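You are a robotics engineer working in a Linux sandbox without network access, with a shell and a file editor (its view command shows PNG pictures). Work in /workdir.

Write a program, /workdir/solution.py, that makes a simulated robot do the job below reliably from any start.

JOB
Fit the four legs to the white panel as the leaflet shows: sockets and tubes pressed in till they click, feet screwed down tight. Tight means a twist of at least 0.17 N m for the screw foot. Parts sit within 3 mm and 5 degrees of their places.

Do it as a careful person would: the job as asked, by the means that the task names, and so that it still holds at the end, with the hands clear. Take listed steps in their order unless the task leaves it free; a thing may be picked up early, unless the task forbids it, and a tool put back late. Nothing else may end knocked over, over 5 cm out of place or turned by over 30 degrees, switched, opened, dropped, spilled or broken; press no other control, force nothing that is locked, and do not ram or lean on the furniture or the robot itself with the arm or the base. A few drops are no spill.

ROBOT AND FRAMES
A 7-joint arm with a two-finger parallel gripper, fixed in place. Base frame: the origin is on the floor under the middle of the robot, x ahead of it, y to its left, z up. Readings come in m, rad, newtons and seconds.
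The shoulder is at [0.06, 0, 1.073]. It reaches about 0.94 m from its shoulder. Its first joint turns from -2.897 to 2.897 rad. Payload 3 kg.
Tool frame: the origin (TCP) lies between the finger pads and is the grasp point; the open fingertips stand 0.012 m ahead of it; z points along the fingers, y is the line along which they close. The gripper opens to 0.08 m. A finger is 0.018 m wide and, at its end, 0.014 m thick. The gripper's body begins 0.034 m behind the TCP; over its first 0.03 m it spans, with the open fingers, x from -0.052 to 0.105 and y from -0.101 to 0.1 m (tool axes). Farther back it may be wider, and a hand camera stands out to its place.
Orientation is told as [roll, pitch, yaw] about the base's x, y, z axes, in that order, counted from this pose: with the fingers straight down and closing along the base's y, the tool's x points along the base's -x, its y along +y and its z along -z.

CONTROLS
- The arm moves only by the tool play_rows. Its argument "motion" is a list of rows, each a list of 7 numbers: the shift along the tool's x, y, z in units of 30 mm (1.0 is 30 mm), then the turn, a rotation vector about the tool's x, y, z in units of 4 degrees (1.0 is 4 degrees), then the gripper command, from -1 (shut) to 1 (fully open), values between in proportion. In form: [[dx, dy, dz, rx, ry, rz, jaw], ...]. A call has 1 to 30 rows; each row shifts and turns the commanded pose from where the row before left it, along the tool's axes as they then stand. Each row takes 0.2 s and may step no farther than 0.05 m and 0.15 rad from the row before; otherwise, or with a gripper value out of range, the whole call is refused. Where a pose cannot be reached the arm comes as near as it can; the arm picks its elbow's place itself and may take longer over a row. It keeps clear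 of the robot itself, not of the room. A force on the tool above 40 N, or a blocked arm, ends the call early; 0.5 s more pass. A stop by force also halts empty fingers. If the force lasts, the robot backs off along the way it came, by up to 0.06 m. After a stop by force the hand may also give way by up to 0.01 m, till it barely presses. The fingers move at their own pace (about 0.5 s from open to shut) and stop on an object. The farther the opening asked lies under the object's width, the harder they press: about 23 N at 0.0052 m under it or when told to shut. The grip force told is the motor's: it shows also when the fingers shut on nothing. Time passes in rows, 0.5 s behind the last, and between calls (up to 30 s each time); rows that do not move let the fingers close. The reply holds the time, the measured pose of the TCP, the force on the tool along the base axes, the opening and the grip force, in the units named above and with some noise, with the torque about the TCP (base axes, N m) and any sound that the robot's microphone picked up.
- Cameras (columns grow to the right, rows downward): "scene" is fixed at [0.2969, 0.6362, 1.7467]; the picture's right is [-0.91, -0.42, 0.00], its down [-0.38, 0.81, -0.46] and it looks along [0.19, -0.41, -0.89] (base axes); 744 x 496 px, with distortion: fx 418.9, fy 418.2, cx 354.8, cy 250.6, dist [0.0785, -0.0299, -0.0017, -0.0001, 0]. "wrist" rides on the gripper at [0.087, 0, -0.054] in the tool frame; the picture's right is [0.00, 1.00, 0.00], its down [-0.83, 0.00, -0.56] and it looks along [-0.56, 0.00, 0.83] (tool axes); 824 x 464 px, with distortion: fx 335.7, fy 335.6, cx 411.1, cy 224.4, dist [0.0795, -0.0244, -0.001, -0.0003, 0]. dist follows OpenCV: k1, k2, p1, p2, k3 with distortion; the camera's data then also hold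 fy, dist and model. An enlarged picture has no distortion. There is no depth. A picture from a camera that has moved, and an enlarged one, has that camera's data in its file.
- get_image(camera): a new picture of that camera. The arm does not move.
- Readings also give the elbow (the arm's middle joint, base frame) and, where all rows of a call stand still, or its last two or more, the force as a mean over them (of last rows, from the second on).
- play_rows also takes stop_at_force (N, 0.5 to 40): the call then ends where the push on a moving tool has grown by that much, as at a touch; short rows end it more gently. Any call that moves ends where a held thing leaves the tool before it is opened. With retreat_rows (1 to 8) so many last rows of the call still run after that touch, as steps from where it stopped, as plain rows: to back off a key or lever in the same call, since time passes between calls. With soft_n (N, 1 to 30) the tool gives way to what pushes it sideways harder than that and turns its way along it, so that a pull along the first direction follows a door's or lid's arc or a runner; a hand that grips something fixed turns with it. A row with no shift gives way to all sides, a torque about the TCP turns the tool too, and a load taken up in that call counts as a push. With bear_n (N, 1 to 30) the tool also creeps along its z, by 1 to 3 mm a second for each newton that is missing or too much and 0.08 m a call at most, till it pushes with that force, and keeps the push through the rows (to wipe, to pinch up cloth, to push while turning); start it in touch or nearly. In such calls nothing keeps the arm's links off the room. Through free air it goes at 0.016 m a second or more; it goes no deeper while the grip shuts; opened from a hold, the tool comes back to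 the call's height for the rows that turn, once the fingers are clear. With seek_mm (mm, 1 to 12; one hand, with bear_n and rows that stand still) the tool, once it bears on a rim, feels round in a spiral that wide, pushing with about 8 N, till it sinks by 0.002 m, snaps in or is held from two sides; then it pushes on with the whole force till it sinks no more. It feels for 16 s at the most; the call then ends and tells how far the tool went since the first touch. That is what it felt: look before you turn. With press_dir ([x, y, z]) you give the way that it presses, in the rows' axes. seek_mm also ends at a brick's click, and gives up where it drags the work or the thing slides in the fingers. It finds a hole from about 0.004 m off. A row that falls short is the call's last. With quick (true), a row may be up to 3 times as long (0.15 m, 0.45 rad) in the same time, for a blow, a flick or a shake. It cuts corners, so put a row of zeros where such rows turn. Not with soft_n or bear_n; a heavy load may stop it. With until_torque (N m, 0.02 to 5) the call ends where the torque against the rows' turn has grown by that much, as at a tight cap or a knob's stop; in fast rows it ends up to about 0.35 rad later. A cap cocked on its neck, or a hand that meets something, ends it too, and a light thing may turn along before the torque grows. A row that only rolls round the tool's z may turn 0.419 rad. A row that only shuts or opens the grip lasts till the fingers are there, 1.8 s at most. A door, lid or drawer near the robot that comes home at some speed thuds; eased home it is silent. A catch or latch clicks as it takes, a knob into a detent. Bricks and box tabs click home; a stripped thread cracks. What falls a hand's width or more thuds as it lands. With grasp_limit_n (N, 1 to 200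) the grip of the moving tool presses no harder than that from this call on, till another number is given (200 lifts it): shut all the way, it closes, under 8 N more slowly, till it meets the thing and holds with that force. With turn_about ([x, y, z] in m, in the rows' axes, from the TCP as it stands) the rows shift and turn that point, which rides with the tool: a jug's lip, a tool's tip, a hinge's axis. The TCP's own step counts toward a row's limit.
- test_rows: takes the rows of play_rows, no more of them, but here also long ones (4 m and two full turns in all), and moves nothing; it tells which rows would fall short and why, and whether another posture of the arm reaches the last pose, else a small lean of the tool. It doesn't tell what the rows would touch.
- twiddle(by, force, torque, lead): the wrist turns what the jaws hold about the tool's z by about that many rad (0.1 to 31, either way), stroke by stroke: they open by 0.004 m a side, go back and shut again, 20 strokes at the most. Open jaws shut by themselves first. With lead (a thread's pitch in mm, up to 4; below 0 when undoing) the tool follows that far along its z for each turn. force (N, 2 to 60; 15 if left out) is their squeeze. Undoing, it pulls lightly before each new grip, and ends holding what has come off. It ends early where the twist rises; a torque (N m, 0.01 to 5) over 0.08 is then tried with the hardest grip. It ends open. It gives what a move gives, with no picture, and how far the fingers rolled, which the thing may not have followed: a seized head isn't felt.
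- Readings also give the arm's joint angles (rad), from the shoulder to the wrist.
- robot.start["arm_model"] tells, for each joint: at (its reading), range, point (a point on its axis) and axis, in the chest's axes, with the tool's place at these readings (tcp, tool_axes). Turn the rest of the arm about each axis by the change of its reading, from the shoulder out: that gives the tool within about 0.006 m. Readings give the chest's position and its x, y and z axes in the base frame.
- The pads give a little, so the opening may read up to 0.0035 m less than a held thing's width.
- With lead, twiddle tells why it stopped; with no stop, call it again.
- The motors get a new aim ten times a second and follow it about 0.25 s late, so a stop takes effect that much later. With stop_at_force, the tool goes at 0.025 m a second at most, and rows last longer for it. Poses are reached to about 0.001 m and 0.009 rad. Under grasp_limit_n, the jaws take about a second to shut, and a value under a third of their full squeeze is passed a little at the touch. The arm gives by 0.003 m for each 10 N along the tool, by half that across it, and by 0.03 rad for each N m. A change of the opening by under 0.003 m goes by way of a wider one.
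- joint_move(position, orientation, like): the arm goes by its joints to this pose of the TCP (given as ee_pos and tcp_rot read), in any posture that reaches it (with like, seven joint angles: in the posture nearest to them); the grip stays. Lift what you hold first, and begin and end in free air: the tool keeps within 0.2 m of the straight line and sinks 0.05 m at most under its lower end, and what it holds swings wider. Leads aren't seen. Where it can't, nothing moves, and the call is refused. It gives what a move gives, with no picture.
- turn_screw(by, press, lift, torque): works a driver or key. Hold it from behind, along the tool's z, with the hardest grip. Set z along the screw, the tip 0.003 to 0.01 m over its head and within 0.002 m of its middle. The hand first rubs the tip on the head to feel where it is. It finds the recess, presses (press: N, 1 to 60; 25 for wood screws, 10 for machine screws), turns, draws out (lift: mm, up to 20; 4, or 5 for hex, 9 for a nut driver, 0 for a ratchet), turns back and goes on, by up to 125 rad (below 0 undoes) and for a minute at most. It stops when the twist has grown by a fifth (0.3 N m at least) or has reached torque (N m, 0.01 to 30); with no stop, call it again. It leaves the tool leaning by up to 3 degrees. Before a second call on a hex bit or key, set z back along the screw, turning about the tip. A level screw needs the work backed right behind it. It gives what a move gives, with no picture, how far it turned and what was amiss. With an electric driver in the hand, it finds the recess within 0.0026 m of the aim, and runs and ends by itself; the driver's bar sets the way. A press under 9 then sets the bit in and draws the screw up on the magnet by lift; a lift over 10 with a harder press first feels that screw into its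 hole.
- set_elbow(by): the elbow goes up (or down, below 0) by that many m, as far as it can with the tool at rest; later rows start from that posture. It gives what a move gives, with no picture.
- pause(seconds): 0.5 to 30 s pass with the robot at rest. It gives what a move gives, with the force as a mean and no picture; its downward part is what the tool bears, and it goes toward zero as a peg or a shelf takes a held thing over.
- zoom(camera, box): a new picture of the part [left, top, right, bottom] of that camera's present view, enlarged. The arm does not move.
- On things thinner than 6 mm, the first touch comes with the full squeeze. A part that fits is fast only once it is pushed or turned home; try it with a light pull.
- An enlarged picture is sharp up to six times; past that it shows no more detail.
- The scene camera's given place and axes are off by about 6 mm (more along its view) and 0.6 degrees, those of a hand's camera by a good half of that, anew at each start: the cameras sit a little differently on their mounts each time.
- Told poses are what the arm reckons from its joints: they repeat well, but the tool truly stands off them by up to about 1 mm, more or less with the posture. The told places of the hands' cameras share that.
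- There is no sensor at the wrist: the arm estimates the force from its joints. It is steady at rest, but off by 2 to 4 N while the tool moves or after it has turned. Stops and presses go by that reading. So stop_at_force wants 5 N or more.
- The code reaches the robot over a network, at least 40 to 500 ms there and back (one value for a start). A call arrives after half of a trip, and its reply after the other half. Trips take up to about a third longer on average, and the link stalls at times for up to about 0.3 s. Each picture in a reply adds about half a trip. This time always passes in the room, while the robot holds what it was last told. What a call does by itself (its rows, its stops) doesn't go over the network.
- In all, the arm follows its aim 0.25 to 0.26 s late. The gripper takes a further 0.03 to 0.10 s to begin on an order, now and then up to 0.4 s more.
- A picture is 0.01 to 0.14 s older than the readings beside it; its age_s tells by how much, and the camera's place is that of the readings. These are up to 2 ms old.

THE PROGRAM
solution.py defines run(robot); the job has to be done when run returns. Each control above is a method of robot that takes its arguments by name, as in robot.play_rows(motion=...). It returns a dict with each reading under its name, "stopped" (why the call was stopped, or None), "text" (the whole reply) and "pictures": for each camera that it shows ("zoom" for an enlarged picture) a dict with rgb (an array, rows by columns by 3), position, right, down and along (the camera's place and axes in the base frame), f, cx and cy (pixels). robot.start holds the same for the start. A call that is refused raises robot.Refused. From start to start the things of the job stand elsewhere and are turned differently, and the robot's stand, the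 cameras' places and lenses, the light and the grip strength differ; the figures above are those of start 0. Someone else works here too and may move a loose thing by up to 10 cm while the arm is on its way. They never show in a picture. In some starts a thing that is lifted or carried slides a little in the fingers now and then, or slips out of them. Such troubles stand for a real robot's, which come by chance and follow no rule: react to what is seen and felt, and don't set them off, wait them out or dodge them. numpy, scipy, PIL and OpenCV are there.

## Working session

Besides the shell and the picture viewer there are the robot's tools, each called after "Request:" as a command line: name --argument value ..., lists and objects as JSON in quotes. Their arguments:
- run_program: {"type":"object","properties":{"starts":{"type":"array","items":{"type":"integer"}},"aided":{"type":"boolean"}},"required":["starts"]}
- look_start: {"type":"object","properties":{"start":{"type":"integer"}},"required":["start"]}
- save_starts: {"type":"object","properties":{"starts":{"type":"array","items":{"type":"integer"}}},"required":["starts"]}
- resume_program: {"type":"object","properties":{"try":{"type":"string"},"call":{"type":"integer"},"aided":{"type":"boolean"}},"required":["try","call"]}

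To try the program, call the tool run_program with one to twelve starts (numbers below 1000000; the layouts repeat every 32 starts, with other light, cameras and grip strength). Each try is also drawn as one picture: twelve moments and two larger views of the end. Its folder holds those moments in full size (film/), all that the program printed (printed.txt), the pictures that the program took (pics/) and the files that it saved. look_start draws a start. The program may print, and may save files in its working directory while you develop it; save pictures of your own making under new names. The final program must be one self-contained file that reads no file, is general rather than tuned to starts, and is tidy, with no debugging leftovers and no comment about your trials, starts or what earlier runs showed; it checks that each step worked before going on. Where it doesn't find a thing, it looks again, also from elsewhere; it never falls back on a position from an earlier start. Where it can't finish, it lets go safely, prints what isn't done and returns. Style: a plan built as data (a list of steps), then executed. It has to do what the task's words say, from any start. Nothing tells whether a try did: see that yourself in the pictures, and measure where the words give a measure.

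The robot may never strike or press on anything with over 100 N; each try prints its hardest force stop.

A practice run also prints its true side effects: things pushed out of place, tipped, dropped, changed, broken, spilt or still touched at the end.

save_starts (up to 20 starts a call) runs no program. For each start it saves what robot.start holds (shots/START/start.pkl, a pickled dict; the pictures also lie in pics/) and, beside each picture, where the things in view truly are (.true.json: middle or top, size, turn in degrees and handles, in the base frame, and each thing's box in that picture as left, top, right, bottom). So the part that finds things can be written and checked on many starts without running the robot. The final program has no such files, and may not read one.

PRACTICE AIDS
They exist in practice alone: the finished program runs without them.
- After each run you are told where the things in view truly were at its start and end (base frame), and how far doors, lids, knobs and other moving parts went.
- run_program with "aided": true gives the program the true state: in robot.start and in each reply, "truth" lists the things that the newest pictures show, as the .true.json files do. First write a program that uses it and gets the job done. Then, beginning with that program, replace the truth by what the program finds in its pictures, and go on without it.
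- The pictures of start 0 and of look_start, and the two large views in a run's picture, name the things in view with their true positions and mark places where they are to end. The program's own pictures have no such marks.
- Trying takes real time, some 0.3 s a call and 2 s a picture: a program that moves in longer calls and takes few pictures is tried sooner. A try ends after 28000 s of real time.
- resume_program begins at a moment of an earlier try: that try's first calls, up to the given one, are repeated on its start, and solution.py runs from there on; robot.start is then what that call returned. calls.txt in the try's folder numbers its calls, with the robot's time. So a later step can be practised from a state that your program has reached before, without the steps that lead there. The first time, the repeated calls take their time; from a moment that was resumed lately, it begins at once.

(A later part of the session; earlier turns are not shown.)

```bash
cd /workdir && cat src/e_job.py src/f_debug.py; cat src/x_screw.py; cat tmp/e.py; cat tmp/last.sh
```

```text
# ------------------------------------------------------------------ the job

GRIP_HEIGHT = {SOCKET: 0.029, TUBE: 0.086, FOOT: 0.027}
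GRIP_WIDTH = {SOCKET: 0.0407, TUBE: 0.0266, FOOT: 0.048}
SEAT_HEIGHT = {SOCKET: -0.010, TUBE: 0.005, FOOT: 0.077}    # of the part's underside over the panel
MOUTH_HEIGHT = {SOCKET: 0.0, TUBE: 0.026, FOOT: 0.093}      # where it first meets its counterpart
SPIN_RANGE = (-1.85, 3.4)                                   # of the hand's yaw against the arm's bearing
PITCH = 0.003
THREAD_TURNS = 3


def yaws_at(p, yaw, period):
    """All yaws a whole number of periods from the given one that the wrist can take at that place."""
    low, high = bearing(p) + np.array(SPIN_RANGE)
    return np.arange(low + (yaw - low) % period, high, period)


@dataclass
class Leg:
    p: np.ndarray
    parts: dict = field(default_factory=dict)
    turned: float = 0.0


class Job:
    def __init__(self, robot):
        self.robot = robot
        self.arm = Arm(robot)
        self.mount = np.zeros(6)
        self.panel = self.bench = self.leaflet = None
        self.legs, self.loose = [], []
        self.held = None        # the part in the fingers, in the tool's frame

    # -------------------------------------------------------------- looking

    def look(self):
        view = View(self.robot.get_image(camera="wrist")["pictures"]["wrist"], self.mount)
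        view.hand, view.width = self.arm.measured(), self.arm.width
        return view if self.bench is None else prepare(view, self.bench, view.hand, view.width)

    def look_from_above(self, angle, distance):
        lean = np.interp(distance, [0.5, 0.66], [-0.3, -0.15]) * heading(angle)
        self.go(self.arm.aim.at(max(self.arm.aim.p[2], 1.05)),
                Pose(at_height(SHOULDER + distance * heading(angle), 1.13), angle, lean), rest=2)
        return self.look()

    def sweep(self, shift=0.0):
        stations = [(0.66, 0.44), (0.5, 0.66), (0, 0.6), (-0.5, 0.66), (-0.66, 0.44), (0, 0.44)]
        return [self.look_from_above(bearing(self.panel) + angle + shift, distance) for angle, distance in stations]

    def survey(self):
        """Find the panel, calibrate the hand's camera on its holes, and find the leaflet and the parts."""
        self.arm.grip(0.08)
        for angle in np.radians([0, -35, 35, -70, 70]):
            self.panel = find_panel([self.look_from_above(angle, 0.5)])
            if self.panel is not None:
                break
        else:
            raise Failure("the panel was not found")
        views, close = self.sweep(), []
        for k, spin in ((2, 0.4), (1, 1.9), (3, -0.4), (0, -1.4)):
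            self.go(Pose(panel_points(self.panel, LEG_PLACES[k] * [0.7, 1]) + 0.13 * UP, self.panel[2] + spin), rest=3)
            close.append(self.look())
        self.mount, self.panel, miss = calibrate(views + close, self.panel)
        log('calibrated', self.mount, self.panel, miss)  #DBG
        if miss > 0.6:
            raise Failure("the holes do not fit the panel's pattern")
        self.bench = bench_colour(views, self.panel)
        self.legs = [Leg(p) for p in panel_points(self.panel, LEG_PLACES)]
        self.take_stock([prepare(view, self.bench, view.hand, view.width) for view in views])

    def take_stock(self, views):
        self.leaflet = find_leaflet(views, self.panel)
        if self.leaflet is None:
            raise Failure("the leaflet, which the hand must keep clear of, was not found")
        self.loose = find_standing(views, self.open_places(panel_points(self.panel, grid([0.05, 0], [0.34, 0.7], 0.005))))
        log('stock', self.leaflet.p, [(t.kind.name, *t.p[:2].round(3).tolist(), round(float(t.score), 2)) for t in self.loose])  #DBG

    def open_places(self, places):
        """Those places that are neither under the panel nor under or behind the leaflet."""
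        local = (at_height(places, TABLE_Z) - self.leaflet.p) @ self.leaflet.axes
        beside = (local[:, 0] < SHEET[0, 0] - 0.01) | (abs(local[:, 1]) > SHEET[1, 1] + 0.01)
        return places[beside & (self.room().floor(at_height(places, 0)) == TABLE_Z)]

    def fitted(self):
        return [part for leg in self.legs for part in leg.parts.values()]

    def room(self, without=()):
        return Room(self.panel, [t for t in self.loose + self.fitted() + [self.leaflet] if t not in without])

    def all_in_place(self, view):
        """Whether the view shows no bare bench where a loose thing should be."""
        for thing in self.loose + [self.leaflet]:
            pixels = view.project(thing.place(thing.kind.within))
            pixels = pixels[visible(view, pixels)]
            if len(pixels) > 8 and sample(view.plain, pixels).mean() < 0.6:
                log('missing', thing.kind.name, thing.p)  #DBG
                return False
        return True

    # -------------------------------------------------------------- moving

    def check_hold(self):
        if self.held and self.arm.width < 0.015:
            kind, self.held = self.held.kind, None
            raise Failure(f"the {kind.name} slipped out of the fingers")

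    def go(self, *goals, **options):
        stopped = self.arm.move(*goals, **options)
        self.check_hold()
        if stopped:
            raise Failure(f"the arm stopped on its way ({stopped})")

    def travel(self, goal):
        opening = self.arm.width if self.held else max(self.arm.width, self.arm.opening)
        self.go(*self.room().route(self.arm.aim, goal, opening, self.held), step=0.035 if self.held else 0.045)
        self.arm.settle(goal)
        self.go(goal, rest=2)

    def feel(self, goal, force, step=0.002):
        """Go slowly toward the goal; tells whether something was touched."""
        stopped = self.arm.move(goal, step=step, stop_at_force=force)
        self.check_hold()
        return bool(stopped)

    def heard(self):
        sounds, self.arm.sounds = self.arm.sounds, []
        return sounds

    # -------------------------------------------------------------- picking up

    def grasps(self, part):
        """Ways to take an upright part: (cost, pose, opening)."""
        room, ways = self.room(without=[part]), []
        opening = GRIP_WIDTH[part.kind] + 0.016
        for tilt in (0, 0.2, 0.35, 0.5, 0.65, 0.8, 0.95):
            rise = 0 if part.kind is FOOT else max(0.0, 0.013 * (np.cos(tilt) - 1) + 0.009 * np.sin(tilt))
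            p = part.p + (GRIP_HEIGHT[part.kind] + rise) * UP
            for yaw, sign in itertools.product(yaws_at(p, part.yaw, np.pi / 12), (1, -1) if tilt else (1,)):
                pose = Pose(p, yaw, sign * tilt * heading(yaw))
                if stretch(pose) > MOST_STRETCH or pose.lean @ heading(bearing(p)) < tilt - 0.4:
                    continue
                gap = room.way_gap([pose, pose.shifted(0.08 * UP)], opening, enough=0.003)
                if gap > 0.003:
                    askew = abs(wrap(yaw - part.yaw, np.pi / 2)) if part.kind is SOCKET else 0
                    cost = (2 * tilt + 150 * max(0, 0.015 - gap) + 50 * max(0, stretch(pose) - 0.695)
                            + 0.3 * askew + 0.08 * abs(yaw - bearing(p)))
                    ways.append((cost, pose, opening))
            if ways and min(way[0] for way in ways) < 2 * tilt + 0.3:
                break
        return ways

    def pick(self, kind):
        arm = self.arm
        ways = [(*way, part) for part in self.loose if part.kind is kind for way in self.grasps(part)]
        if not ways:
            raise Failure(f"no {kind.name} was found within reach")
        cost, pose, opening, part = min(ways, key=lambda way: way[0])
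        log('pick', kind.name, part.p, 'yaw', pose.yaw, 'lean', pose.lean, 'cost', cost, 'stretch', stretch(pose))  #DBG
        arm.opening = opening
        self.travel(pose.shifted(0.08 * UP))
        for height in (0.028, 0):
            view = self.look()
            seen, support = fit(part, [view], ON_BENCH if kind is SOCKET else ON_BENCH[:2])
            log('  seen', (seen.p - part.p) * 1000, np.degrees(seen.yaw - part.yaw), support)  #DBG
            if support < 0.4 or not self.all_in_place(view):
                raise Failure("the parts are no longer where they were")
            pose = pose.shifted(seen.p - part.p)
            part.p, part.axes = seen.p, seen.axes
            if self.feel(pose.shifted(height * UP), 8, step=0.005):
                raise Failure(f"the hand met something on its way down to a {kind.name}")
        arm.grip(0, rows=3)
        if abs(arm.width - GRIP_WIDTH[kind]) > 0.004:
            arm.grip(opening)
            raise Failure(f"the fingers did not close on the {kind.name}")
        hand = arm.measured()
        self.loose.remove(part)
        self.held = Thing(kind, (part.p - hand.p) @ hand.axes * [1, 0, 1], hand.axes.T @ part.axes)
        self.go(pose.shifted(0.04 * UP), step=0.01)

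    # -------------------------------------------------------------- fitting

    def holding_pose(self, p, yaw):
        """The tool pose near that yaw that holds the part upright at p; a socket also square with the panel."""
        upright = pose_from(p, self.held.axes.T, yaw)
        spin = yaw - upright.yaw
        if self.held.kind is SOCKET:
            spin -= wrap(spin - self.panel[2], np.pi / 2)
        axes = turn(spin * UP) @ upright.axes
        return pose_from(p - axes @ self.held.p, axes, yaw)

    def viewing_pose(self, seated):
        """Where the camera shows the held part with its place in front of it."""
        kind = self.held.kind
        return seated.shifted((MOUTH_HEIGHT[kind] - SEAT_HEIGHT[kind] + 0.025) * UP + 0.04 * heading(seated.yaw))

    def best_yaw(self, leg):
        room, ways = self.room(without=leg.parts.values()), []
        for yaw in yaws_at(leg.p, self.panel[2], np.pi / 8):
            pose = self.holding_pose(leg.p + SEAT_HEIGHT[self.held.kind] * UP, yaw)
            above = self.viewing_pose(pose)
            spin = pose.yaw - bearing(leg.p)
            gap = room.way_gap([pose, pose.at(above.p[2]), above], self.arm.width + 0.016)
            if gap > 0.004 and SPIN_RANGE[0] < spin < SPIN_RANGE[1]:
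                inward = heading(pose.yaw) @ (at_height(self.panel, PANEL_Z) - leg.p)
                awkward = np.linalg.norm(pose.lean) - pose.lean @ heading(bearing(leg.p))
                ways.append((150 * max(0, 0.02 - gap) - 4 * inward + 0.15 * abs(spin) + 4 * awkward, pose.yaw))
        if not ways:
            raise Failure("there is no room for the hand at the leg")
        return min(ways)[1]

    def check_held(self, leg):
        """See how the part sits in the fingers and, for a socket, just where its holes are."""
        view, kind = self.look(), self.held.kind
        hand = view.hand
        if kind is SOCKET:
            holes = leg.p + at_height(PEGS, 0) @ turn(self.panel[2] * UP).T
            spots = dark_spots(view)
            if len(spots):
                offsets = (view.on_plane(spots, PANEL_Z) - holes[:, None]).reshape(-1, 3)
                offsets = offsets[apart(offsets, [0, 0]) < 0.004]
                log('  holes', (offsets[:, :2] * 1000).T)  #DBG
                if len(offsets) >= 2:
                    leg.p = leg.p + offsets.mean(axis=0)
        for part in self.fitted() + self.loose:
            for corners in part.kind.solids:
                if view.depth(part.place(corners)).min() > 0.02:
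                    cv2.fillConvexPoly(view.free, cv2.convexHull(view.project(part.place(corners)).astype(np.int32)), 0)
        part = Thing(kind, hand.p + hand.axes @ self.held.p, hand.axes @ self.held.axes)
        x, y, z = hand.axes.T
        none = np.zeros(3)
        freedom = [np.r_[0.002 * x, none], np.r_[0.0001 * y, none], np.r_[0.002 * z, none],
                   np.r_[none, 0.003 * x], np.r_[none, 0.06 * y]]
        if kind is SOCKET:
            freedom.append(np.r_[none, 0.05 * part.axes[:, 2]])
        part, support = fit(part, [view], np.array(freedom), (0.005, 0.003, 0.0015, 0.001), hand.p)
        seen = Thing(kind, (part.p - hand.p) @ hand.axes, hand.axes.T @ part.axes)
        log('  in hand', seen.p * 1000, (seen.p - self.held.p) * 1000, np.degrees(Rotation.from_matrix(seen.axes @ self.held.axes.T).as_rotvec()), support)  #DBG
        if support > 0.4:
            self.held = seen

    def underside(self):
        hand = self.arm.measured()
        return hand.p + hand.axes @ self.held.p

    def insert(self, kind, leg, short_by, force):
        """Fetch a part and lower it into its place, till it is short_by from its seat or meets that force."""
        if not self.held:
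            self.pick(kind)
        yaw = self.best_yaw(leg)
        depth = MOUTH_HEIGHT[kind] - SEAT_HEIGHT[kind]
        self.travel(self.viewing_pose(self.holding_pose(leg.p + SEAT_HEIGHT[kind] * UP, yaw)))
        self.check_held(leg)
        seated = self.holding_pose(leg.p + SEAT_HEIGHT[kind] * UP, yaw)
        self.go(seated.shifted((depth + 0.02) * UP), seated.shifted((depth + 0.008) * UP), step=0.01, rest=1)
        log('  over', (self.underside() - leg.p) * 1000, 'yaw', seated.yaw, seated.lean)  #DBG
        self.feel(seated.shifted(short_by * UP), force, step=0.0015)
        left = self.underside()[2] - PANEL_Z - SEAT_HEIGHT[kind]
        log('  in', (self.underside() - leg.p) * 1000, 'left', left, self.arm.sounds)  #DBG
        if left > depth - 0.004:
            self.go(self.arm.aim.shifted(0.02 * UP), step=0.005)
            raise Failure(f"the {kind.name} did not go in")
        leg.parts[kind] = Thing(kind, leg.p + SEAT_HEIGHT[kind] * UP, turn(self.panel[2] * UP))

    def let_go(self):
        self.held = None
        self.arm.grip(self.arm.width + 0.012)
        self.go(self.arm.aim.shifted(0.04 * UP), step=0.01)

    def upright_over(self, leg, height, opening):
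        """A pose with the fingers straight down over the leg that has room, near the present yaw."""
        room = self.room(without=leg.parts.values())
        return min((Pose(leg.p + height * UP, yaw) for yaw in yaws_at(leg.p, self.arm.aim.yaw, np.pi / 8)),
                   key=lambda pose: 0.1 * abs(pose.yaw - self.arm.aim.yaw) - 100 * min(room.gap(pose, opening), 0.015))

    def press(self, touch, force):
        """Press along the fingers, from just short of the pose of first touch; tells whether it clicked."""
        along = touch.axes[:, 2]
        self.feel(touch.shifted(-0.003 * along), 8, step=0.005)
        self.go(self.arm.aim, rest=2)
        idle = self.arm.force
        for depth in np.arange(-0.001, 0.008, 0.001):
            self.go(touch.shifted(depth * along), rest=2)
            log('  press', round(depth * 1000), (self.arm.p - touch.p) * 1000, self.arm.force - idle, self.arm.sounds)  #DBG
            if self.arm.sounds or (idle - self.arm.force) @ along > force:
                break
        self.go(touch.shifted(-0.035 * along), step=0.01)
        return "snap" in self.arm.sounds

    def fit_socket(self, number):
        leg = self.legs[number]
        self.heard()
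        self.insert(SOCKET, leg, -0.004, 8)
        self.let_go()
        if self.heard()[-1:] != ["snap"]:
            self.reseat(leg)

    def fit_tube(self, number):
        leg = self.legs[number]
        if TUBE not in leg.parts:
            self.insert(TUBE, leg, 0.005, 6)
            self.let_go()
        if "pop" in self.heard():
            self.reseat(leg)
        self.arm.opening = 0.031
        touch = self.upright_over(leg, SEAT_HEIGHT[FOOT] + 0.014, self.arm.opening)
        self.travel(touch.shifted(0.03 * UP))
        clicked = self.press(touch, 8)
        if "pop" in self.heard():
            self.reseat(leg)
        if not clicked:
            raise Failure("the tube did not click")

    def reseat(self, leg):
        """Press the socket home with one fingertip on a corner of its plate."""
        room, ways = self.room(without=[leg.parts[SOCKET]]), []
        for corner, tilt, side in itertools.product(range(4), (0.3, 0.45), (1, -1)):
            angle = self.panel[2] + np.pi / 4 + corner * np.pi / 2
            for yaw in yaws_at(leg.p, angle, 2 * np.pi):
                pose = Pose(leg.p + 0.004 * UP - 0.032 * heading(angle), yaw, tilt * heading(angle))
                pose = pose.shifted(-pose.axes @ [0, side * 0.047, 0.012])
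                back = pose.shifted(-0.15 * pose.axes[:, 2])
                ways.append((min(room.way_gap([pose, back], 0.08), 0.01) + 0.002 * pose.lean @ heading(bearing(leg.p)), pose, back))
        gap, pose, back = max(ways, key=lambda way: way[0])
        log('reseat', gap)  #DBG
        if gap < 0.001:
            raise Failure("there is no room to press the socket home")
        self.arm.opening = 0.08
        self.travel(back)
        self.heard()
        self.press(pose, 10)
        self.go(back, step=0.02)
        if self.heard()[-1:] != ["snap"]:
            raise Failure("the socket did not click")

    def put_foot(self, number):
        leg = self.legs[number]
        self.insert(FOOT, leg, THREAD_TURNS * PITCH + 0.0025, 6)
        self.let_go()
        if "pop" in self.heard():
            self.reseat(leg)

    def screw_foot(self, number):
        leg, arm = self.legs[number], self.arm

        def on_head(yaw, turned):
            rise = max(0.0, PITCH * (THREAD_TURNS - turned / (2 * np.pi)))
            return Pose(leg.p + (SEAT_HEIGHT[FOOT] + GRIP_HEIGHT[FOOT] + rise) * UP, yaw)

        first = bearing(leg.p) + 2.9
        arm.opening = 0.06
        self.travel(on_head(first, leg.turned).shifted(0.035 * UP))
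        for _ in range(7):
            start = on_head(first, leg.turned)
            self.go(start, step=0.005, rest=2)
            arm.grip(0.051)
            idle = arm.force
            log('  at', (arm.p - start.p) * 1000)  #DBG
            arm.grip(0, squeeze=3, rows=3)
            log('  g3', (arm.p - start.p) * 1000, arm.force - idle, arm.width, arm.sounds)  #DBG
            arm.grip(0, squeeze=12, rows=3)
            log('  g12', (arm.p - start.p) * 1000, arm.force - idle, arm.width, arm.sounds)  #DBG
            stopped = arm.move(on_head(first - 4.2, leg.turned + 4.2), until_torque=0.28)
            leg.turned += first - arm.aim.yaw
            log('  turned', leg.turned, (arm.p - leg.p) * 1000, arm.force - idle, arm.reply['moment'], arm.width, arm.sounds, stopped)  #DBG
            arm.grip(0.06)
            if "pop" in self.heard():
                self.go(arm.aim.shifted(0.04 * UP))
                self.reseat(leg)
                arm.opening = 0.06
                self.travel(on_head(first, leg.turned).shifted(0.035 * UP))
            elif stopped:
                break
        self.go(arm.aim.shifted(0.04 * UP))

    def stand_clear(self):
        self.look_from_above(bearing(self.panel), 0.5)

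    def recover(self):
        if not self.held and self.bench is not None:
            self.arm.opening = 0.08
            self.take_stock(self.sweep())


PLAN = ([("find the panel and the parts", Job.survey)]
        + [(f"press in socket {k + 1}", Job.fit_socket, k) for k in (1, 2, 0, 3)]
        + [(f"press in tube {k + 1}", Job.fit_tube, k) for k in (0, 3, 1, 2)]
        + [step for k in (0, 3, 1, 2) for step in ((f"put on foot {k + 1}", Job.put_foot, k),
                                                   (f"screw down foot {k + 1}", Job.screw_foot, k))]
        + [("take the hand away", Job.stand_clear)])


def run(robot):
    job = Job(robot)
    DEBUG['job'] = job  #DBG
    for name, action, *arguments in PLAN:
        for attempt in range(3):
            try:
                log('==', name)  #DBG
                if attempt:
                    job.recover()
                action(job, *arguments)
                break
            except (Failure, robot.Refused) as trouble:
                print(f"{name}: {trouble}")
        else:
            break
    print(' ' * 3000)  #DBG
DEBUG = {'calls': 0}  #DBG
def log(*a):  #DBG
    f = lambda x: np.array2string(x, precision=4 if abs(x).max(initial=0) < 1.2 and x.size != 3 else (3 if abs(x).max(initial=0) < 1.2 else 1), suppress_small=True, max_line_width=200).replace('\n', '') if isinstance(x, np.ndarray) else ('%.4g' % x if isinstance(x, float) else str(x))  #DBG
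    print('%.1f' % DEBUG['job'].arm.reply['t'] if 'job' in DEBUG else '', ' '.join(' '.join(f(x).split()) if not isinstance(x, str) else x for x in a))  #DBG
def setup(robot, xy=(0.67639, 0.17726)):
    job = Job(robot); DEBUG['job'] = job
    job.panel = np.array([0.596, 0.05, 0.0005]); job.leaflet = Thing(LEAFLET, np.array([0.863, 0.114, 0.74]), turn(0.035 * UP))
    job.legs = [Leg(p) for p in panel_points(job.panel, LEG_PLACES)]
    leg = job.legs[0]; leg.p = at_height(xy, PANEL_Z)
    for l in job.legs:
        for k in (SOCKET, TUBE) + ((FOOT,) if l is leg else ()): l.parts[k] = Thing(k, l.p + SEAT_HEIGHT[k] * UP)
    return job, job.arm, leg
def truth(job, leg):
    r = job.robot.zoom(camera='wrist', box=[300, 150, 520, 400])
    return [(t['name'][-4:], t['yaw'], t['foot_top_z'][1]) for t in r['truth'] if apart(t['centre'], leg.p) < 0.03]
def on_head(leg, yaw, turned, extra=0):
    return Pose(leg.p + (0.104 + extra + max(0.0, PITCH * (3 - turned / (2 * np.pi)))) * UP, yaw)
def centre(job, leg, z, yaws):
    job.mount = np.array([-0.0004, 0.0017, -0.0047, -0.0033, -0.0018, 0.0014]); job.bench = np.array([107., 96, 81])
    LEG = Kind('leg', [s + h * UP for k, h in ((SOCKET, -0.01), (TUBE, 0.005), (FOOT, z - 0.032 - PANEL_Z)) for s in k.solids[:3 if k is TUBE else 2]], FOOT.within + 0.08 * UP, None, None)
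    out = []
    for yaw in yaws:
        job.go(Pose(at_height(leg.p, z + 0.03), yaw), rest=3)
        v = job.look()
        for part in job.fitted():
            if part.kind is not FOOT:
                for c in part.kind.solids[:2]:
                    if part.kind is SOCKET: cv2.fillConvexPoly(v.free, cv2.convexHull(v.project(part.place(c)).astype(np.int32)), 0)
        t, s = fit(Thing(FOOT, at_height(leg.p, z - 0.032)), [v], np.diag([.002, .002, .0001, 0, 0, 0])[:3], (0.003, 0.0015, 0.001))
        log('centre', yaw, (t.p - leg.p)[:2] * 1000, s); out.append(t.p)
    return np.mean(out, axis=0)
def land(job, goal, tol=0.00015):
    arm = job.arm; bias = np.zeros(3)
    for k in range(6):
        g = goal.shifted(bias)
        job.go(replace(g, yaw=g.yaw + 0.1), g, spin=0.05, rest=2)
        e = at_height(arm.p - goal.p, 0); log('  land', e[:2] * 1000, arm.reply['tcp_rot'])
        if np.linalg.norm(e) < tol: break
        bias -= 0.7 * e
def loaded(arm, pose, D):
    e = np.array(arm.reply['elbow']); out = heading(bearing(pose.p))
    lev = [((pose.p - j) @ out, j[2] - pose.p[2], k) for j, k in ((SHOULDER, 4500), (e, 3500))] + [(0.088, 0.21, 2000)]
    zz = 0.0003 + sum(r * r / k for r, h, k in lev); xz = sum(r * h / k for r, h, k in lev); tz = sum(r / k for r, h, k in lev)
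    return Pose(pose.p - D * (zz * UP + xz * out), pose.yaw, pose.lean - D * tz * out)
def swing(arm, goal):
    p, angles = as_told(goal)
    like = np.array(arm.reply['joint angles']); like[6] -= goal.yaw - arm.aim.yaw
    stopped = arm.note(arm.robot.joint_move(position=p.tolist(), orientation=angles.tolist(), like=like.tolist()))
    arm.aim = arm.measured() if stopped else goal
    return ((np.array(arm.reply['joint angles']) - like) * 1000)[[0, 2]], stopped
def run(robot):
    job = Job(robot); DEBUG['job'] = job; arm = job.arm
    P = Pose(np.array([0.676, 0.178, 0.868]), 1.0)
    arm.move(P.at(1.0), P); arm.settle(P); arm.move(P, rest=3)
    def series(name, yaws, **kw):
        E = []
        for y in yaws:
            g = replace(P, yaw=y); t = arm.reply['t']
            arm.follow([g], **kw); m = arm.measured()
            E.append(np.r_[(m.p - P.p) * 1e4, m.lean[:2] * 1000, (m.yaw - g.yaw) * 1000, arm.reply['elbow'][2] * 1000, np.array(arm.reply['joint angles']) * 1000])
        E = np.array(E)
        print(name)
        for n, row in zip('x y z lx ly yaw ez q1 q2 q3 q4 q5 q6 q7'.split(), E.T.round().astype(int)):
            if n in ('x', 'y', 'z', 'yaw', 'ez'): print(' ', n, *row)
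    tri = lambda step, n: [1.0 - step * k for k in list(range(1, n + 1)) + list(range(n - 1, -1, -1))]
    series('.0035', tri(0.00349, 8))
    for k in range(4):
        arm.note(robot.set_elbow(by=1.074 - arm.reply['elbow'][2])); log(arm.reply['elbow'], arm.reply['joint angles'], (arm.p - P.p) * 1000, arm.reply['stopped'])
        if abs(1.074 - arm.reply['elbow'][2]) < 0.005: break
    series('.02', tri(0.02, 8))
    series('.05', tri(0.05, 8))
    series('.14 soft', tri(0.14, 12), soft_n=30)
    series('.14 torque', tri(0.14, 12), until_torque=2)
    series('.14', tri(0.14, 12))
    print(' ' * 3000)
d=$(ls -d /workdir/runs/* | tail -1); echo $d; sed -E 's/the commanded pose now.*//' $d/printed.txt | grep -v "^ *$"
```

```bash
cd /workdir && ls runs | tail -30; ls runs/045_start1 2>/dev/null; for d in runs/03[3-9]* runs/04*; do echo "$d $(grep -c joint_move $d/calls.txt) $(wc -l < $d/calls.txt)"; done
```

```text
027_start2
027_start3
027_start4
027_start5
027_start6
027_start7
027_start8
027_start9
028_start1
029_start1
030_start1
031_start1
032_start1
033_start1
034_start1
035_start1
036_start1
037_start1
038_start1
039_start1
040_start1
041_start1
042_start1
043_start1
044_start1
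045_start1
046_start1
047_start1
048_start1
049_start1
calls.txt
film
film.png
pics
printed.txt
solution.py
runs/033_start1 25 247
runs/034_start1 25 262
runs/035_start1 25 239
runs/036_start1 1 147
runs/037_start1 30 32
runs/038_start1 26 245
runs/039_start1 45 316
runs/040_start1 26 242
runs/041_start1 26 244
runs/042_start1 25 243
runs/043_start1 25 271
runs/044_start1 25 286
runs/045_start1 1 179
runs/046_start1 25 247
runs/047_start1 2 32
runs/048_start1 2 33
runs/049_start1 1 124
```

```bash
cd /workdir && for n in 037 038 039 040 041; do d=runs/${n}_start1; echo "=== $d"; awk '/^def run\(robot\)/{c++} c>=2' $d/solution.py; sed -E 's/the commanded pose now.*//' $d/printed.txt | grep -v "^ *$" | head -40 | cut -c1-220; done
```

```text
=== runs/037_start1
def run(robot):
    job = Job(robot); DEBUG['job'] = job; arm = job.arm
    P = Pose(np.array([0.676, 0.178, 0.87]), 0.3)
    arm.move(P.at(1.0), P); arm.settle(P); arm.move(P, rest=3)
    q0 = np.array(arm.reply['joint angles']); print(q0, (arm.p - P.p) * 1e4)
    def jm(dyaw, dq1=0, dp=(0, 0, 0)):
        q = q0.copy(); q[6] -= dyaw; q[0] += dq1; t = arm.reply['t']
        arm.note(robot.joint_move(position=(P.p + dp).tolist(), orientation=[0, 0, P.yaw + dyaw], like=q.tolist()))
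        print(dyaw, dq1, dp, '%.1f' % (arm.reply['t'] - t), ((arm.p - P.p) * 1e4).round().astype(int), arm.reply['tcp_rot'], ((np.array(arm.reply['joint angles']) - q) * 1000).round().astype(int))
    for d in (1, -1, 1, -1, 2, -2, 2, -2, 0): jm(d)
    for k in range(1, 9): jm((-1) ** k, 0.0002 * k)
    for k in range(1, 13): jm((-1) ** k, 0.0003 * k, (0, round(0.0003 * k * 0.62, 4), 0))
    print(' ' * 3000)
[ 0.387  0.538 -0.113  1.862  0.082  0.745 -0.07 ] [-1. -2. -5.]
1 0 (0, 0, 0) 2.2 [ 1 -5  1] [-0.002, 0.0, 1.306] [-5 -2  5  0 -2  2 -5]
-1 0 (0, 0, 0) 3.7 [ 3 -1  1] [-0.002, -0.004, -0.702] [ 11   1 -13  -3   5   5  -1]
1 0 (0, 0, 0) 3.6 [ 2  0 -2] [0.002, -0.002, 1.302] [-12   1  10  -5   0   5  -3]
-1 0 (0, 0, 0) 3.6 [ 1 -4 -4] [0.0, -0.003, -0.704] [-3  0  3  0 -3 -1  5]
2 0 (0, 0, 0) 5.0 [ 2  0 -6] [0.0, 0.0, 2.298] [-40   0  43  -3 -28   2  19]
-2 0 (0, 0, 0) 6.3 [-2  4  0] [0.0, -0.005, -1.702] [ 18   1 -20  -3  11   5  -5]
2 0 (0, 0, 0) 6.2 [-4 -2  3] [0.0, 0.003, 2.3] [-33  -2  36   0 -28   2  17]
-2 0 (0, 0, 0) 6.3 [-3 -2  3] [0.0, -0.005, -1.696] [ 28   1 -30  -3  19   5 -15]
0 0 (0, 0, 0) 3.6 [-3  1  2] [-0.002, 0.001, 0.3] [-7  0  8 -3 -5  5  4]
-1 0.0002 (0, 0, 0) 2.3 [-3 -2  6] [-0.002, 0.0, -0.702] [ 23   1 -25  -1  21   5 -12]
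1 0.0004 (0, 0, 0) 3.8 [-1 -3  2] [0.0, 0.002, 1.3] [-7  0  7 -1 -3  4  0]
-1 0.0006000000000000001 (0, 0, 0) 3.6 [-8 -1  1] [-0.002, -0.002, -0.698] [ 8 -2 -9  0  7  2 -5]
1 0.0008 (0, 0, 0) 3.6 [5 1 0] [0.0, 0.0, 1.3] [-20   0  20  -3 -10   4   5]
-1 0.001 (0, 0, 0) 3.6 [ 3  3 -2] [0.0, -0.004, -0.698] [ 8  0 -9 -1  5  0 -5]
1 0.0012000000000000001 (0, 0, 0) 3.7 [ 3  2 -4] [0.001, 0.0, 1.302] [-14   1  15  -5  -7   7   2]
-1 0.0014 (0, 0, 0) 3.6 [ 4  6 -2] [0.0, -0.002, -0.7] [-4  0  5 -1 -2  2  2]
1 0.0016 (0, 0, 0) 3.6 [ 4 -2 -3] [0.002, -0.002, 1.297] [-3  1  0 -3  7  5 -3]
-1 0.0003 (0, 0.0002, 0) 3.6 [ 2  3 -3] [0.001, -0.004, -0.698] [ 14   0 -16   0  12  -1  -8]
1 0.0006 (0, 0.0004, 0) 3.7 [-2  8 -1] [0.002, -0.002, 1.297] [-14   0  14  -3  -3   4   4]
-1 0.0009 (0, 0.0006, 0) 3.6 [0 5 2] [-0.002, 0.0, -0.7] [ 17   1 -20  -3  17   7 -10]
1 0.0012 (0, 0.0007, 0) 3.6 [3 8 2] [0.0, 0.002, 1.299] [-8  0  8 -5 -5  5  5]
-1 0.0014999999999999998 (0, 0.0009, 0) 3.6 [1 3 0] [0.0, -0.002, -0.698] [-2  0  0 -1  2  2 -1]
1 0.0018 (0, 0.0011, 0) 3.7 [ 3 10  1] [0.002, 0.0, 1.3] [ 0  1  0 -5  5  5 -3]
-1 0.0021 (0, 0.0013, 0) 3.6 [ 4 15  2] [0.0, -0.003, -0.703] [ 11   1 -11  -3   9   2  -1]
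1 0.0024 (0, 0.0015, 0) 3.6 [ 6 15  0] [0.002, -0.002, 1.299] [-10   1  10  -5   0   5   2]
-1 0.0026999999999999997 (0, 0.0017, 0) 3.6 [-1 18 -1] [0.0, 0.002, -0.702] [ 1  1 -2 -5  7  5  0]
1 0.0029999999999999996 (0, 0.0019, 0) 3.6 [ 5 22 -3] [0.002, 0.002, 1.299] [-20   3  20  -8 -14   7  12]
-1 0.0032999999999999995 (0, 0.002, 0) 3.6 [-3 20 -2] [0.002, -0.002, -0.7] [ 22   1 -23  -1  19   0 -10]
1 0.0036 (0, 0.0022, 0) 3.6 [ 0 20  0] [0.002, -0.002, 1.3] [-2  1  0 -5  7  5 -3]
=== runs/038_start1
def run(robot):
    job, arm, leg = setup(robot, (0.6759, 0.1783))
    b = bearing(leg.p); arm.opening = 0.056
    hi, lo = b + 3.1, b - 1.5
    start = on_head(leg, hi, 0)
    job.travel(start.at(0.906)); job.go(start, step=0.005); land(job, start)
    job.go(arm.aim, rest=3); idle = arm.force; p0 = start.p
    def rep(*s): log(*s, (arm.p - arm.aim.at(arm.aim.p[2]).p * UP - at_height(p0, 0)) * 1000, arm.force - idle, arm.reply['moment'], arm.reply['tcp_rot'], arm.width, arm.sounds)
    arm.grip(0, squeeze=4, rows=5); rep('g')
    for k in range(16):
        r = swing(arm, on_head(leg, lo, 4.6) if k % 2 == 0 else on_head(leg, hi - 0.3, 0.3)); rep(*r)
        if arm.sounds: break
    log(truth(job, leg))
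    print(' ' * 3000)
412.1   land [-0.4 0.5] [-0.002, 0.002, -2.897]
414.1   land [ 0.3 -0.4] [-0.002, 0.0, -2.897]
416.0   land [ 0.2 -0.5] [-0.002, 0.0, -2.897]
417.9   land [0.1 0.6] [0.0, 0.0, -2.899]
419.8   land [-0.3 -0.2] [0.0, -0.002, -2.901]
421.8   land [ 0. -0.1] [0.0, -0.002, -2.897]
425.4 g [ 0.1 -0.3 -0.2] [ 0.01 -0.2 -0.03] [0.42, -0.7, 0.07] [0.0, -0.002, -2.897] 0.0477 []
432.5 [ 3. -5.] None [ 0. 0.1 -0.104] [ 1.1 4.3 -4.2] [0.09, -0.06, -0.02] [-0.002, 0.0, -1.215] 0.0475 ['pop']
432.5 [('tube', -35.0, 0.851), ('cket', -91.0, 0.784), ('foot', 7.0, 0.874)]
=== runs/039_start1
def run(robot):
    job, arm, leg = setup(robot, (0.6759, 0.1782))
    b = bearing(leg.p); arm.opening = 0.056
    hi = b + 1.5
    start = on_head(leg, hi, 0)
    job.travel(start.at(0.906)); job.go(start, step=0.005)
    p0 = start.p
    def rep(*s): log(*s, (arm.p - arm.aim.p * UP - at_height(p0, 0)) * 1000, arm.force - idle, arm.reply['tcp_rot'], arm.width, arm.sounds)
    for yaw in hi + np.array([0, -0.785, -1.57, -2.36, -3.14]):
        job.go(replace(start, yaw=yaw), rest=3); job.go(arm.aim, rest=5); idle = arm.force; rep('free', yaw)
        arm.grip(0, squeeze=3, rows=5); job.go(arm.aim, rest=5); rep('  g')
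        arm.grip(0.056, rows=3); job.go(arm.aim, rest=5); rep('  open')
    job.go(start); land(job, start)
    F = []
    for k in range(1, 11):
        swing(arm, on_head(leg, hi - 0.3 * k, 0.3 * k)); arm.note(robot.pause(seconds=1)); F.append(arm.force)
    job.go(start); land(job, start); job.go(arm.aim, rest=5); idle = arm.force
    arm.grip(0, squeeze=4, rows=5); rep('g')
    for k in range(1, 11):
        r = swing(arm, on_head(leg, hi - 0.3 * k, 0.3 * k)); arm.note(robot.pause(seconds=1)); idle = F[k - 1]; rep(*r)
    log(truth(job, leg))
    print(' ' * 3000)
410.3 free 1.782 [0.3 0.2 0.3] [0. 0. 0.] [0.002, 0.0, 1.785] 0.0557 []
414.4   g [0. 0.1 0.3] [0.49 0.61 0.31] [0.0, 0.0, 1.78] 0.048 []
417.8   open [0. 0.1 0.3] [0.74 0.9 0.31] [0.0, 0.0, 1.78] 0.0561 []
422.1 free 0.9966 [-0.2 0.1 0.2] [0. 0. 0.] [0.003, 0.004, 1.0] 0.0561 []
426.1   g [-0.1 0. 0.2] [0.14 0.17 0.03] [0.002, 0.004, 1.0] 0.0488 []
429.4   open [-0.1 0. 0.2] [-0.1 0.17 0.26] [0.002, 0.004, 1.0] 0.0559 []
433.7 free 0.2116 [0.3 0.1 0.2] [0. 0. 0.] [0.003, -0.002, 0.213] 0.0559 []
437.8   g [0.3 0.1 0.2] [-0.25 0.05 0.11] [0.003, -0.002, 0.213] 0.048 []
440.8   open [0.3 0.1 0.2] [-0.3 -0.08 -0.04] [0.003, -0.002, 0.213] 0.0559 []
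445.3 free -0.5784 [0.2 0. 0.5] [0. 0. 0.] [0.003, 0.002, -0.576] 0.0559 []
449.4   g [0.2 0. 0.5] [-0.12 -0.13 -0.24] [0.003, 0.002, -0.576] 0.0486 []
452.6   open [0.2 0. 0.5] [-0.04 0.18 0.01] [0.003, 0.002, -0.576] 0.0557 []
456.9 free -1.358 [0.1 0. 0.4] [0. 0. 0.] [-0.002, 0.003, -1.356] 0.0557 []
460.9   g [0. 0. 0.4] [-0.25 -0.8 0.05] [-0.002, 0.003, -1.356] 0.048 []
464.2   open [0.1 0.1 0.4] [ 0.01 -0.94 0.13] [-0.002, 0.003, -1.356] 0.0559 []
471.4   land [0. 0.1] [-0.002, 0.003, 1.787]
509.0   land [0. 0.3] [-0.004, 0.002, 1.782]
510.9   land [ 0.1 -0.2] [-0.004, 0.002, 1.779]
512.8   land [0.3 0.1] [0.002, -0.004, 1.784]
514.8   land [-0.4 -0.1] [0.0, -0.004, 1.784]
516.7   land [ 0. -0.2] [0.0, -0.004, 1.784]
518.7   land [ 0. -0.1] [0.0, -0.004, 1.782]
522.7 g [ 0. -0.1 -0.3] [-0.02 -0.05 -0.24] [0.0, -0.004, 1.784] 0.048 []
525.8 [ 29. -35.] None [ 0. -0.2 -0.257] [-0.29 -1.14 0.96] [0.002, 0.0, 1.482] 0.048 []
528.8 [ 30. -35.] None [ 0. 0. -0.314] [0.43 0.08 0.01] [0.002, 0.0, 1.182] 0.048 []
531.8 [ 30. -35.] None [ 0. 0. -0.27] [-1.11 -0.19 -0.41] [0.002, -0.002, 0.881] 0.048 []
534.8 [ 33. -36.] None [ 0. -0.2 -0.027] [-0.2 -0.4 1.5] [0.002, -0.002, 0.581] 0.048 []
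537.9 [ 17. -21.] None [ 0.1 -0.3 0.016] [ 0.61 -1.1 0.69] [0.003, -0.002, 0.284] 0.048 []
540.9 [ 14. -16.] None [ 0.1 -0.2 0.059] [-0.37 -1.12 0.44] [0.003, 0.0, -0.019] 0.048 []
543.9 [ 23. -25.] None [0.2 0. 0.003] [-0.98 0.16 0.02] [0.0, 0.002, -0.318] 0.0477 ['pop']
546.9 [ 32. -33.] None [ 0.2 -0.1 0.046] [-0.51 -0.51 -0.39] [0.0, 0.004, -0.614] 0.0477 ['pop']
550.0 [ 29. -35.] None [-0.1 0.1 -0.211] [ 0.36 -0.75 -0.1 ] [0.001, 0.003, -0.917] 0.0477 ['pop']
553.0 [ 35. -38.] None [ 0. -0.2 -0.268] [ 1.4 0.8 -0.4] [0.002, 0.005, -1.216] 0.0477 ['pop']
553.0 [('tube', -35.0, 0.851), ('cket', -91.0, 0.784), ('foot', 98.0, 0.875)]
=== runs/040_start1
def run(robot):
    job, arm, leg = setup(robot, (0.6759, 0.1782))
    b = bearing(leg.p); arm.opening = 0.056
    hi, lo = b + 3.1, b - 1.5
    start = on_head(leg, hi, 0)
    job.travel(start.at(0.906)); job.go(start, step=0.005); land(job, start, 0.00025)
    job.go(arm.aim, rest=3); idle = arm.force; p0 = start.p
    def rep(*s): log(*s, (arm.p - p0) * 1000, arm.force - idle, arm.reply['moment'], arm.reply['tcp_rot'], arm.width, arm.sounds)
    arm.grip(0, squeeze=4, rows=5); rep('g')
    arm.grip(0, squeeze=200, rows=3); rep('G')
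    D = 17
    job.go(loaded(arm, start, D), rest=4); rep('down')
    for k in range(10):
        r = swing(arm, loaded(arm, on_head(leg, lo, 4.6) if k % 2 == 0 else on_head(leg, hi - 0.3, 0.3), D)); rep(*r)
        if arm.sounds: break
    log(truth(job, leg))
    print(' ' * 3000)
412.1   land [ 0. -0.1] [0.003, 0.0, -2.901]
415.8 g [-0.1 0. 0.3] [0. 0.07 0.07] [0.31, -0.81, 0.08] [0.001, 0.0, -2.901] 0.0477 []
417.1 G [-0.1 -0.1 0.3] [0.03 0.13 0.07] [0.26, -0.77, 0.08] [0.001, 0.0, -2.901] 0.0473 []
418.8 down [ 0.1 -0.1 0.2] [-0.3 -0.4 12.9] [0.12, -0.82, 0.05] [0.0, 0.002, -2.901] 0.0473 []
425.9 [ 21. -23.] None [-0.1 0.1 -2.4] [-0.3 3.9 10.1] [-0.07, 0.0, -0.02] [0.0, -0.002, -1.213] 0.0473 ['pop']
425.9 [('tube', -34.0, 0.851), ('cket', -90.0, 0.784), ('foot', 8.0, 0.874)]
=== runs/041_start1
def run(robot):
    job, arm, leg = setup(robot, (0.6759, 0.1782))
    b = bearing(leg.p); arm.opening = 0.056
    hi, lo = b + 3.1, b - 1.5
    start = on_head(leg, hi, 0)
    job.travel(start.at(0.906)); job.go(start, step=0.005); land(job, start, 0.00025)
    job.go(arm.aim, rest=3); idle = arm.force; p0 = start.p
    def rep(*s): log(*s, (arm.p - p0) * 1000, arm.force - idle, arm.reply['moment'], arm.reply['tcp_rot'], arm.width, arm.sounds)
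    arm.grip(0, squeeze=4, rows=5); rep('g')
    arm.grip(0, squeeze=200, rows=3); rep('G')
    D = 17
    job.go(loaded(arm, start, D), rest=4); rep('down')
    arm.note(robot.pause(seconds=10)); rep('wait')
    for k in range(1, 24):
        r = swing(arm, loaded(arm, on_head(leg, hi - 0.2 * k, 0.2 * k), D)); rep(k, r[0])
        if arm.sounds: print(arm.reply['text']); break
    log(truth(job, leg))
    print(' ' * 3000)
412.1   land [-0.4 0.5] [0.001, -0.002, -2.897]
414.1   land [0. 0.] [0.001, -0.004, -2.895]
417.7 g [ 0.4 -0.1 0. ] [0.03 0.1 0.1 ] [0.29, -0.67, 0.16] [0.002, -0.004, -2.902] 0.0477 []
419.0 G [ 0.4 -0.1 0. ] [0.1 0.31 0.26] [0.3, -0.71, 0.16] [0.002, -0.004, -2.902] 0.0473 []
420.8 down [ 0.3 0. -0.1] [-0.4 -0.3 13. ] [0.18, -0.68, 0.21] [0.003, 0.003, -2.903] 0.0473 []
431.5 wait [ 0.4 0.1 -0.1] [-0.2 -0.4 12.8] [0.24, -0.78, 0.21] [0.003, 0.005, -2.901] 0.0473 []
432.7 1 [ 7. -7.] [ 0.5 0. -0.3] [-0.7 -1.1 12. ] [0.36, -0.93, 0.1] [0.002, 0.002, -3.103] 0.0473 ['pop']
t: 432.7
ee_pos: [0.6764, 0.1782, 0.8707]
tcp_rot: [0.002, 0.002, -3.103]
wrist_force: [-0.9, -6.1, 16.0]
moment: [0.36, -0.93, 0.1]
width: 0.0473
grip_force: 20.0
joint angles: [-0.14, 0.59, 0.457, 1.848, -0.358, 0.785, -2.674]
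elbow: [0.3001, 0.003, 1.2941]
chest position: [-0.0003, -0.0001, 1.0729]
chest axes: [[1.0, 0.0, 0.0003], [0.0, 1.0, 0.0001], [-0.0003, -0.0001, 1.0]]
heard: pop
432.7 [('tube', -34.0, 0.851), ('cket', -90.0, 0.784), ('foot', -101.0, 0.876)]
```

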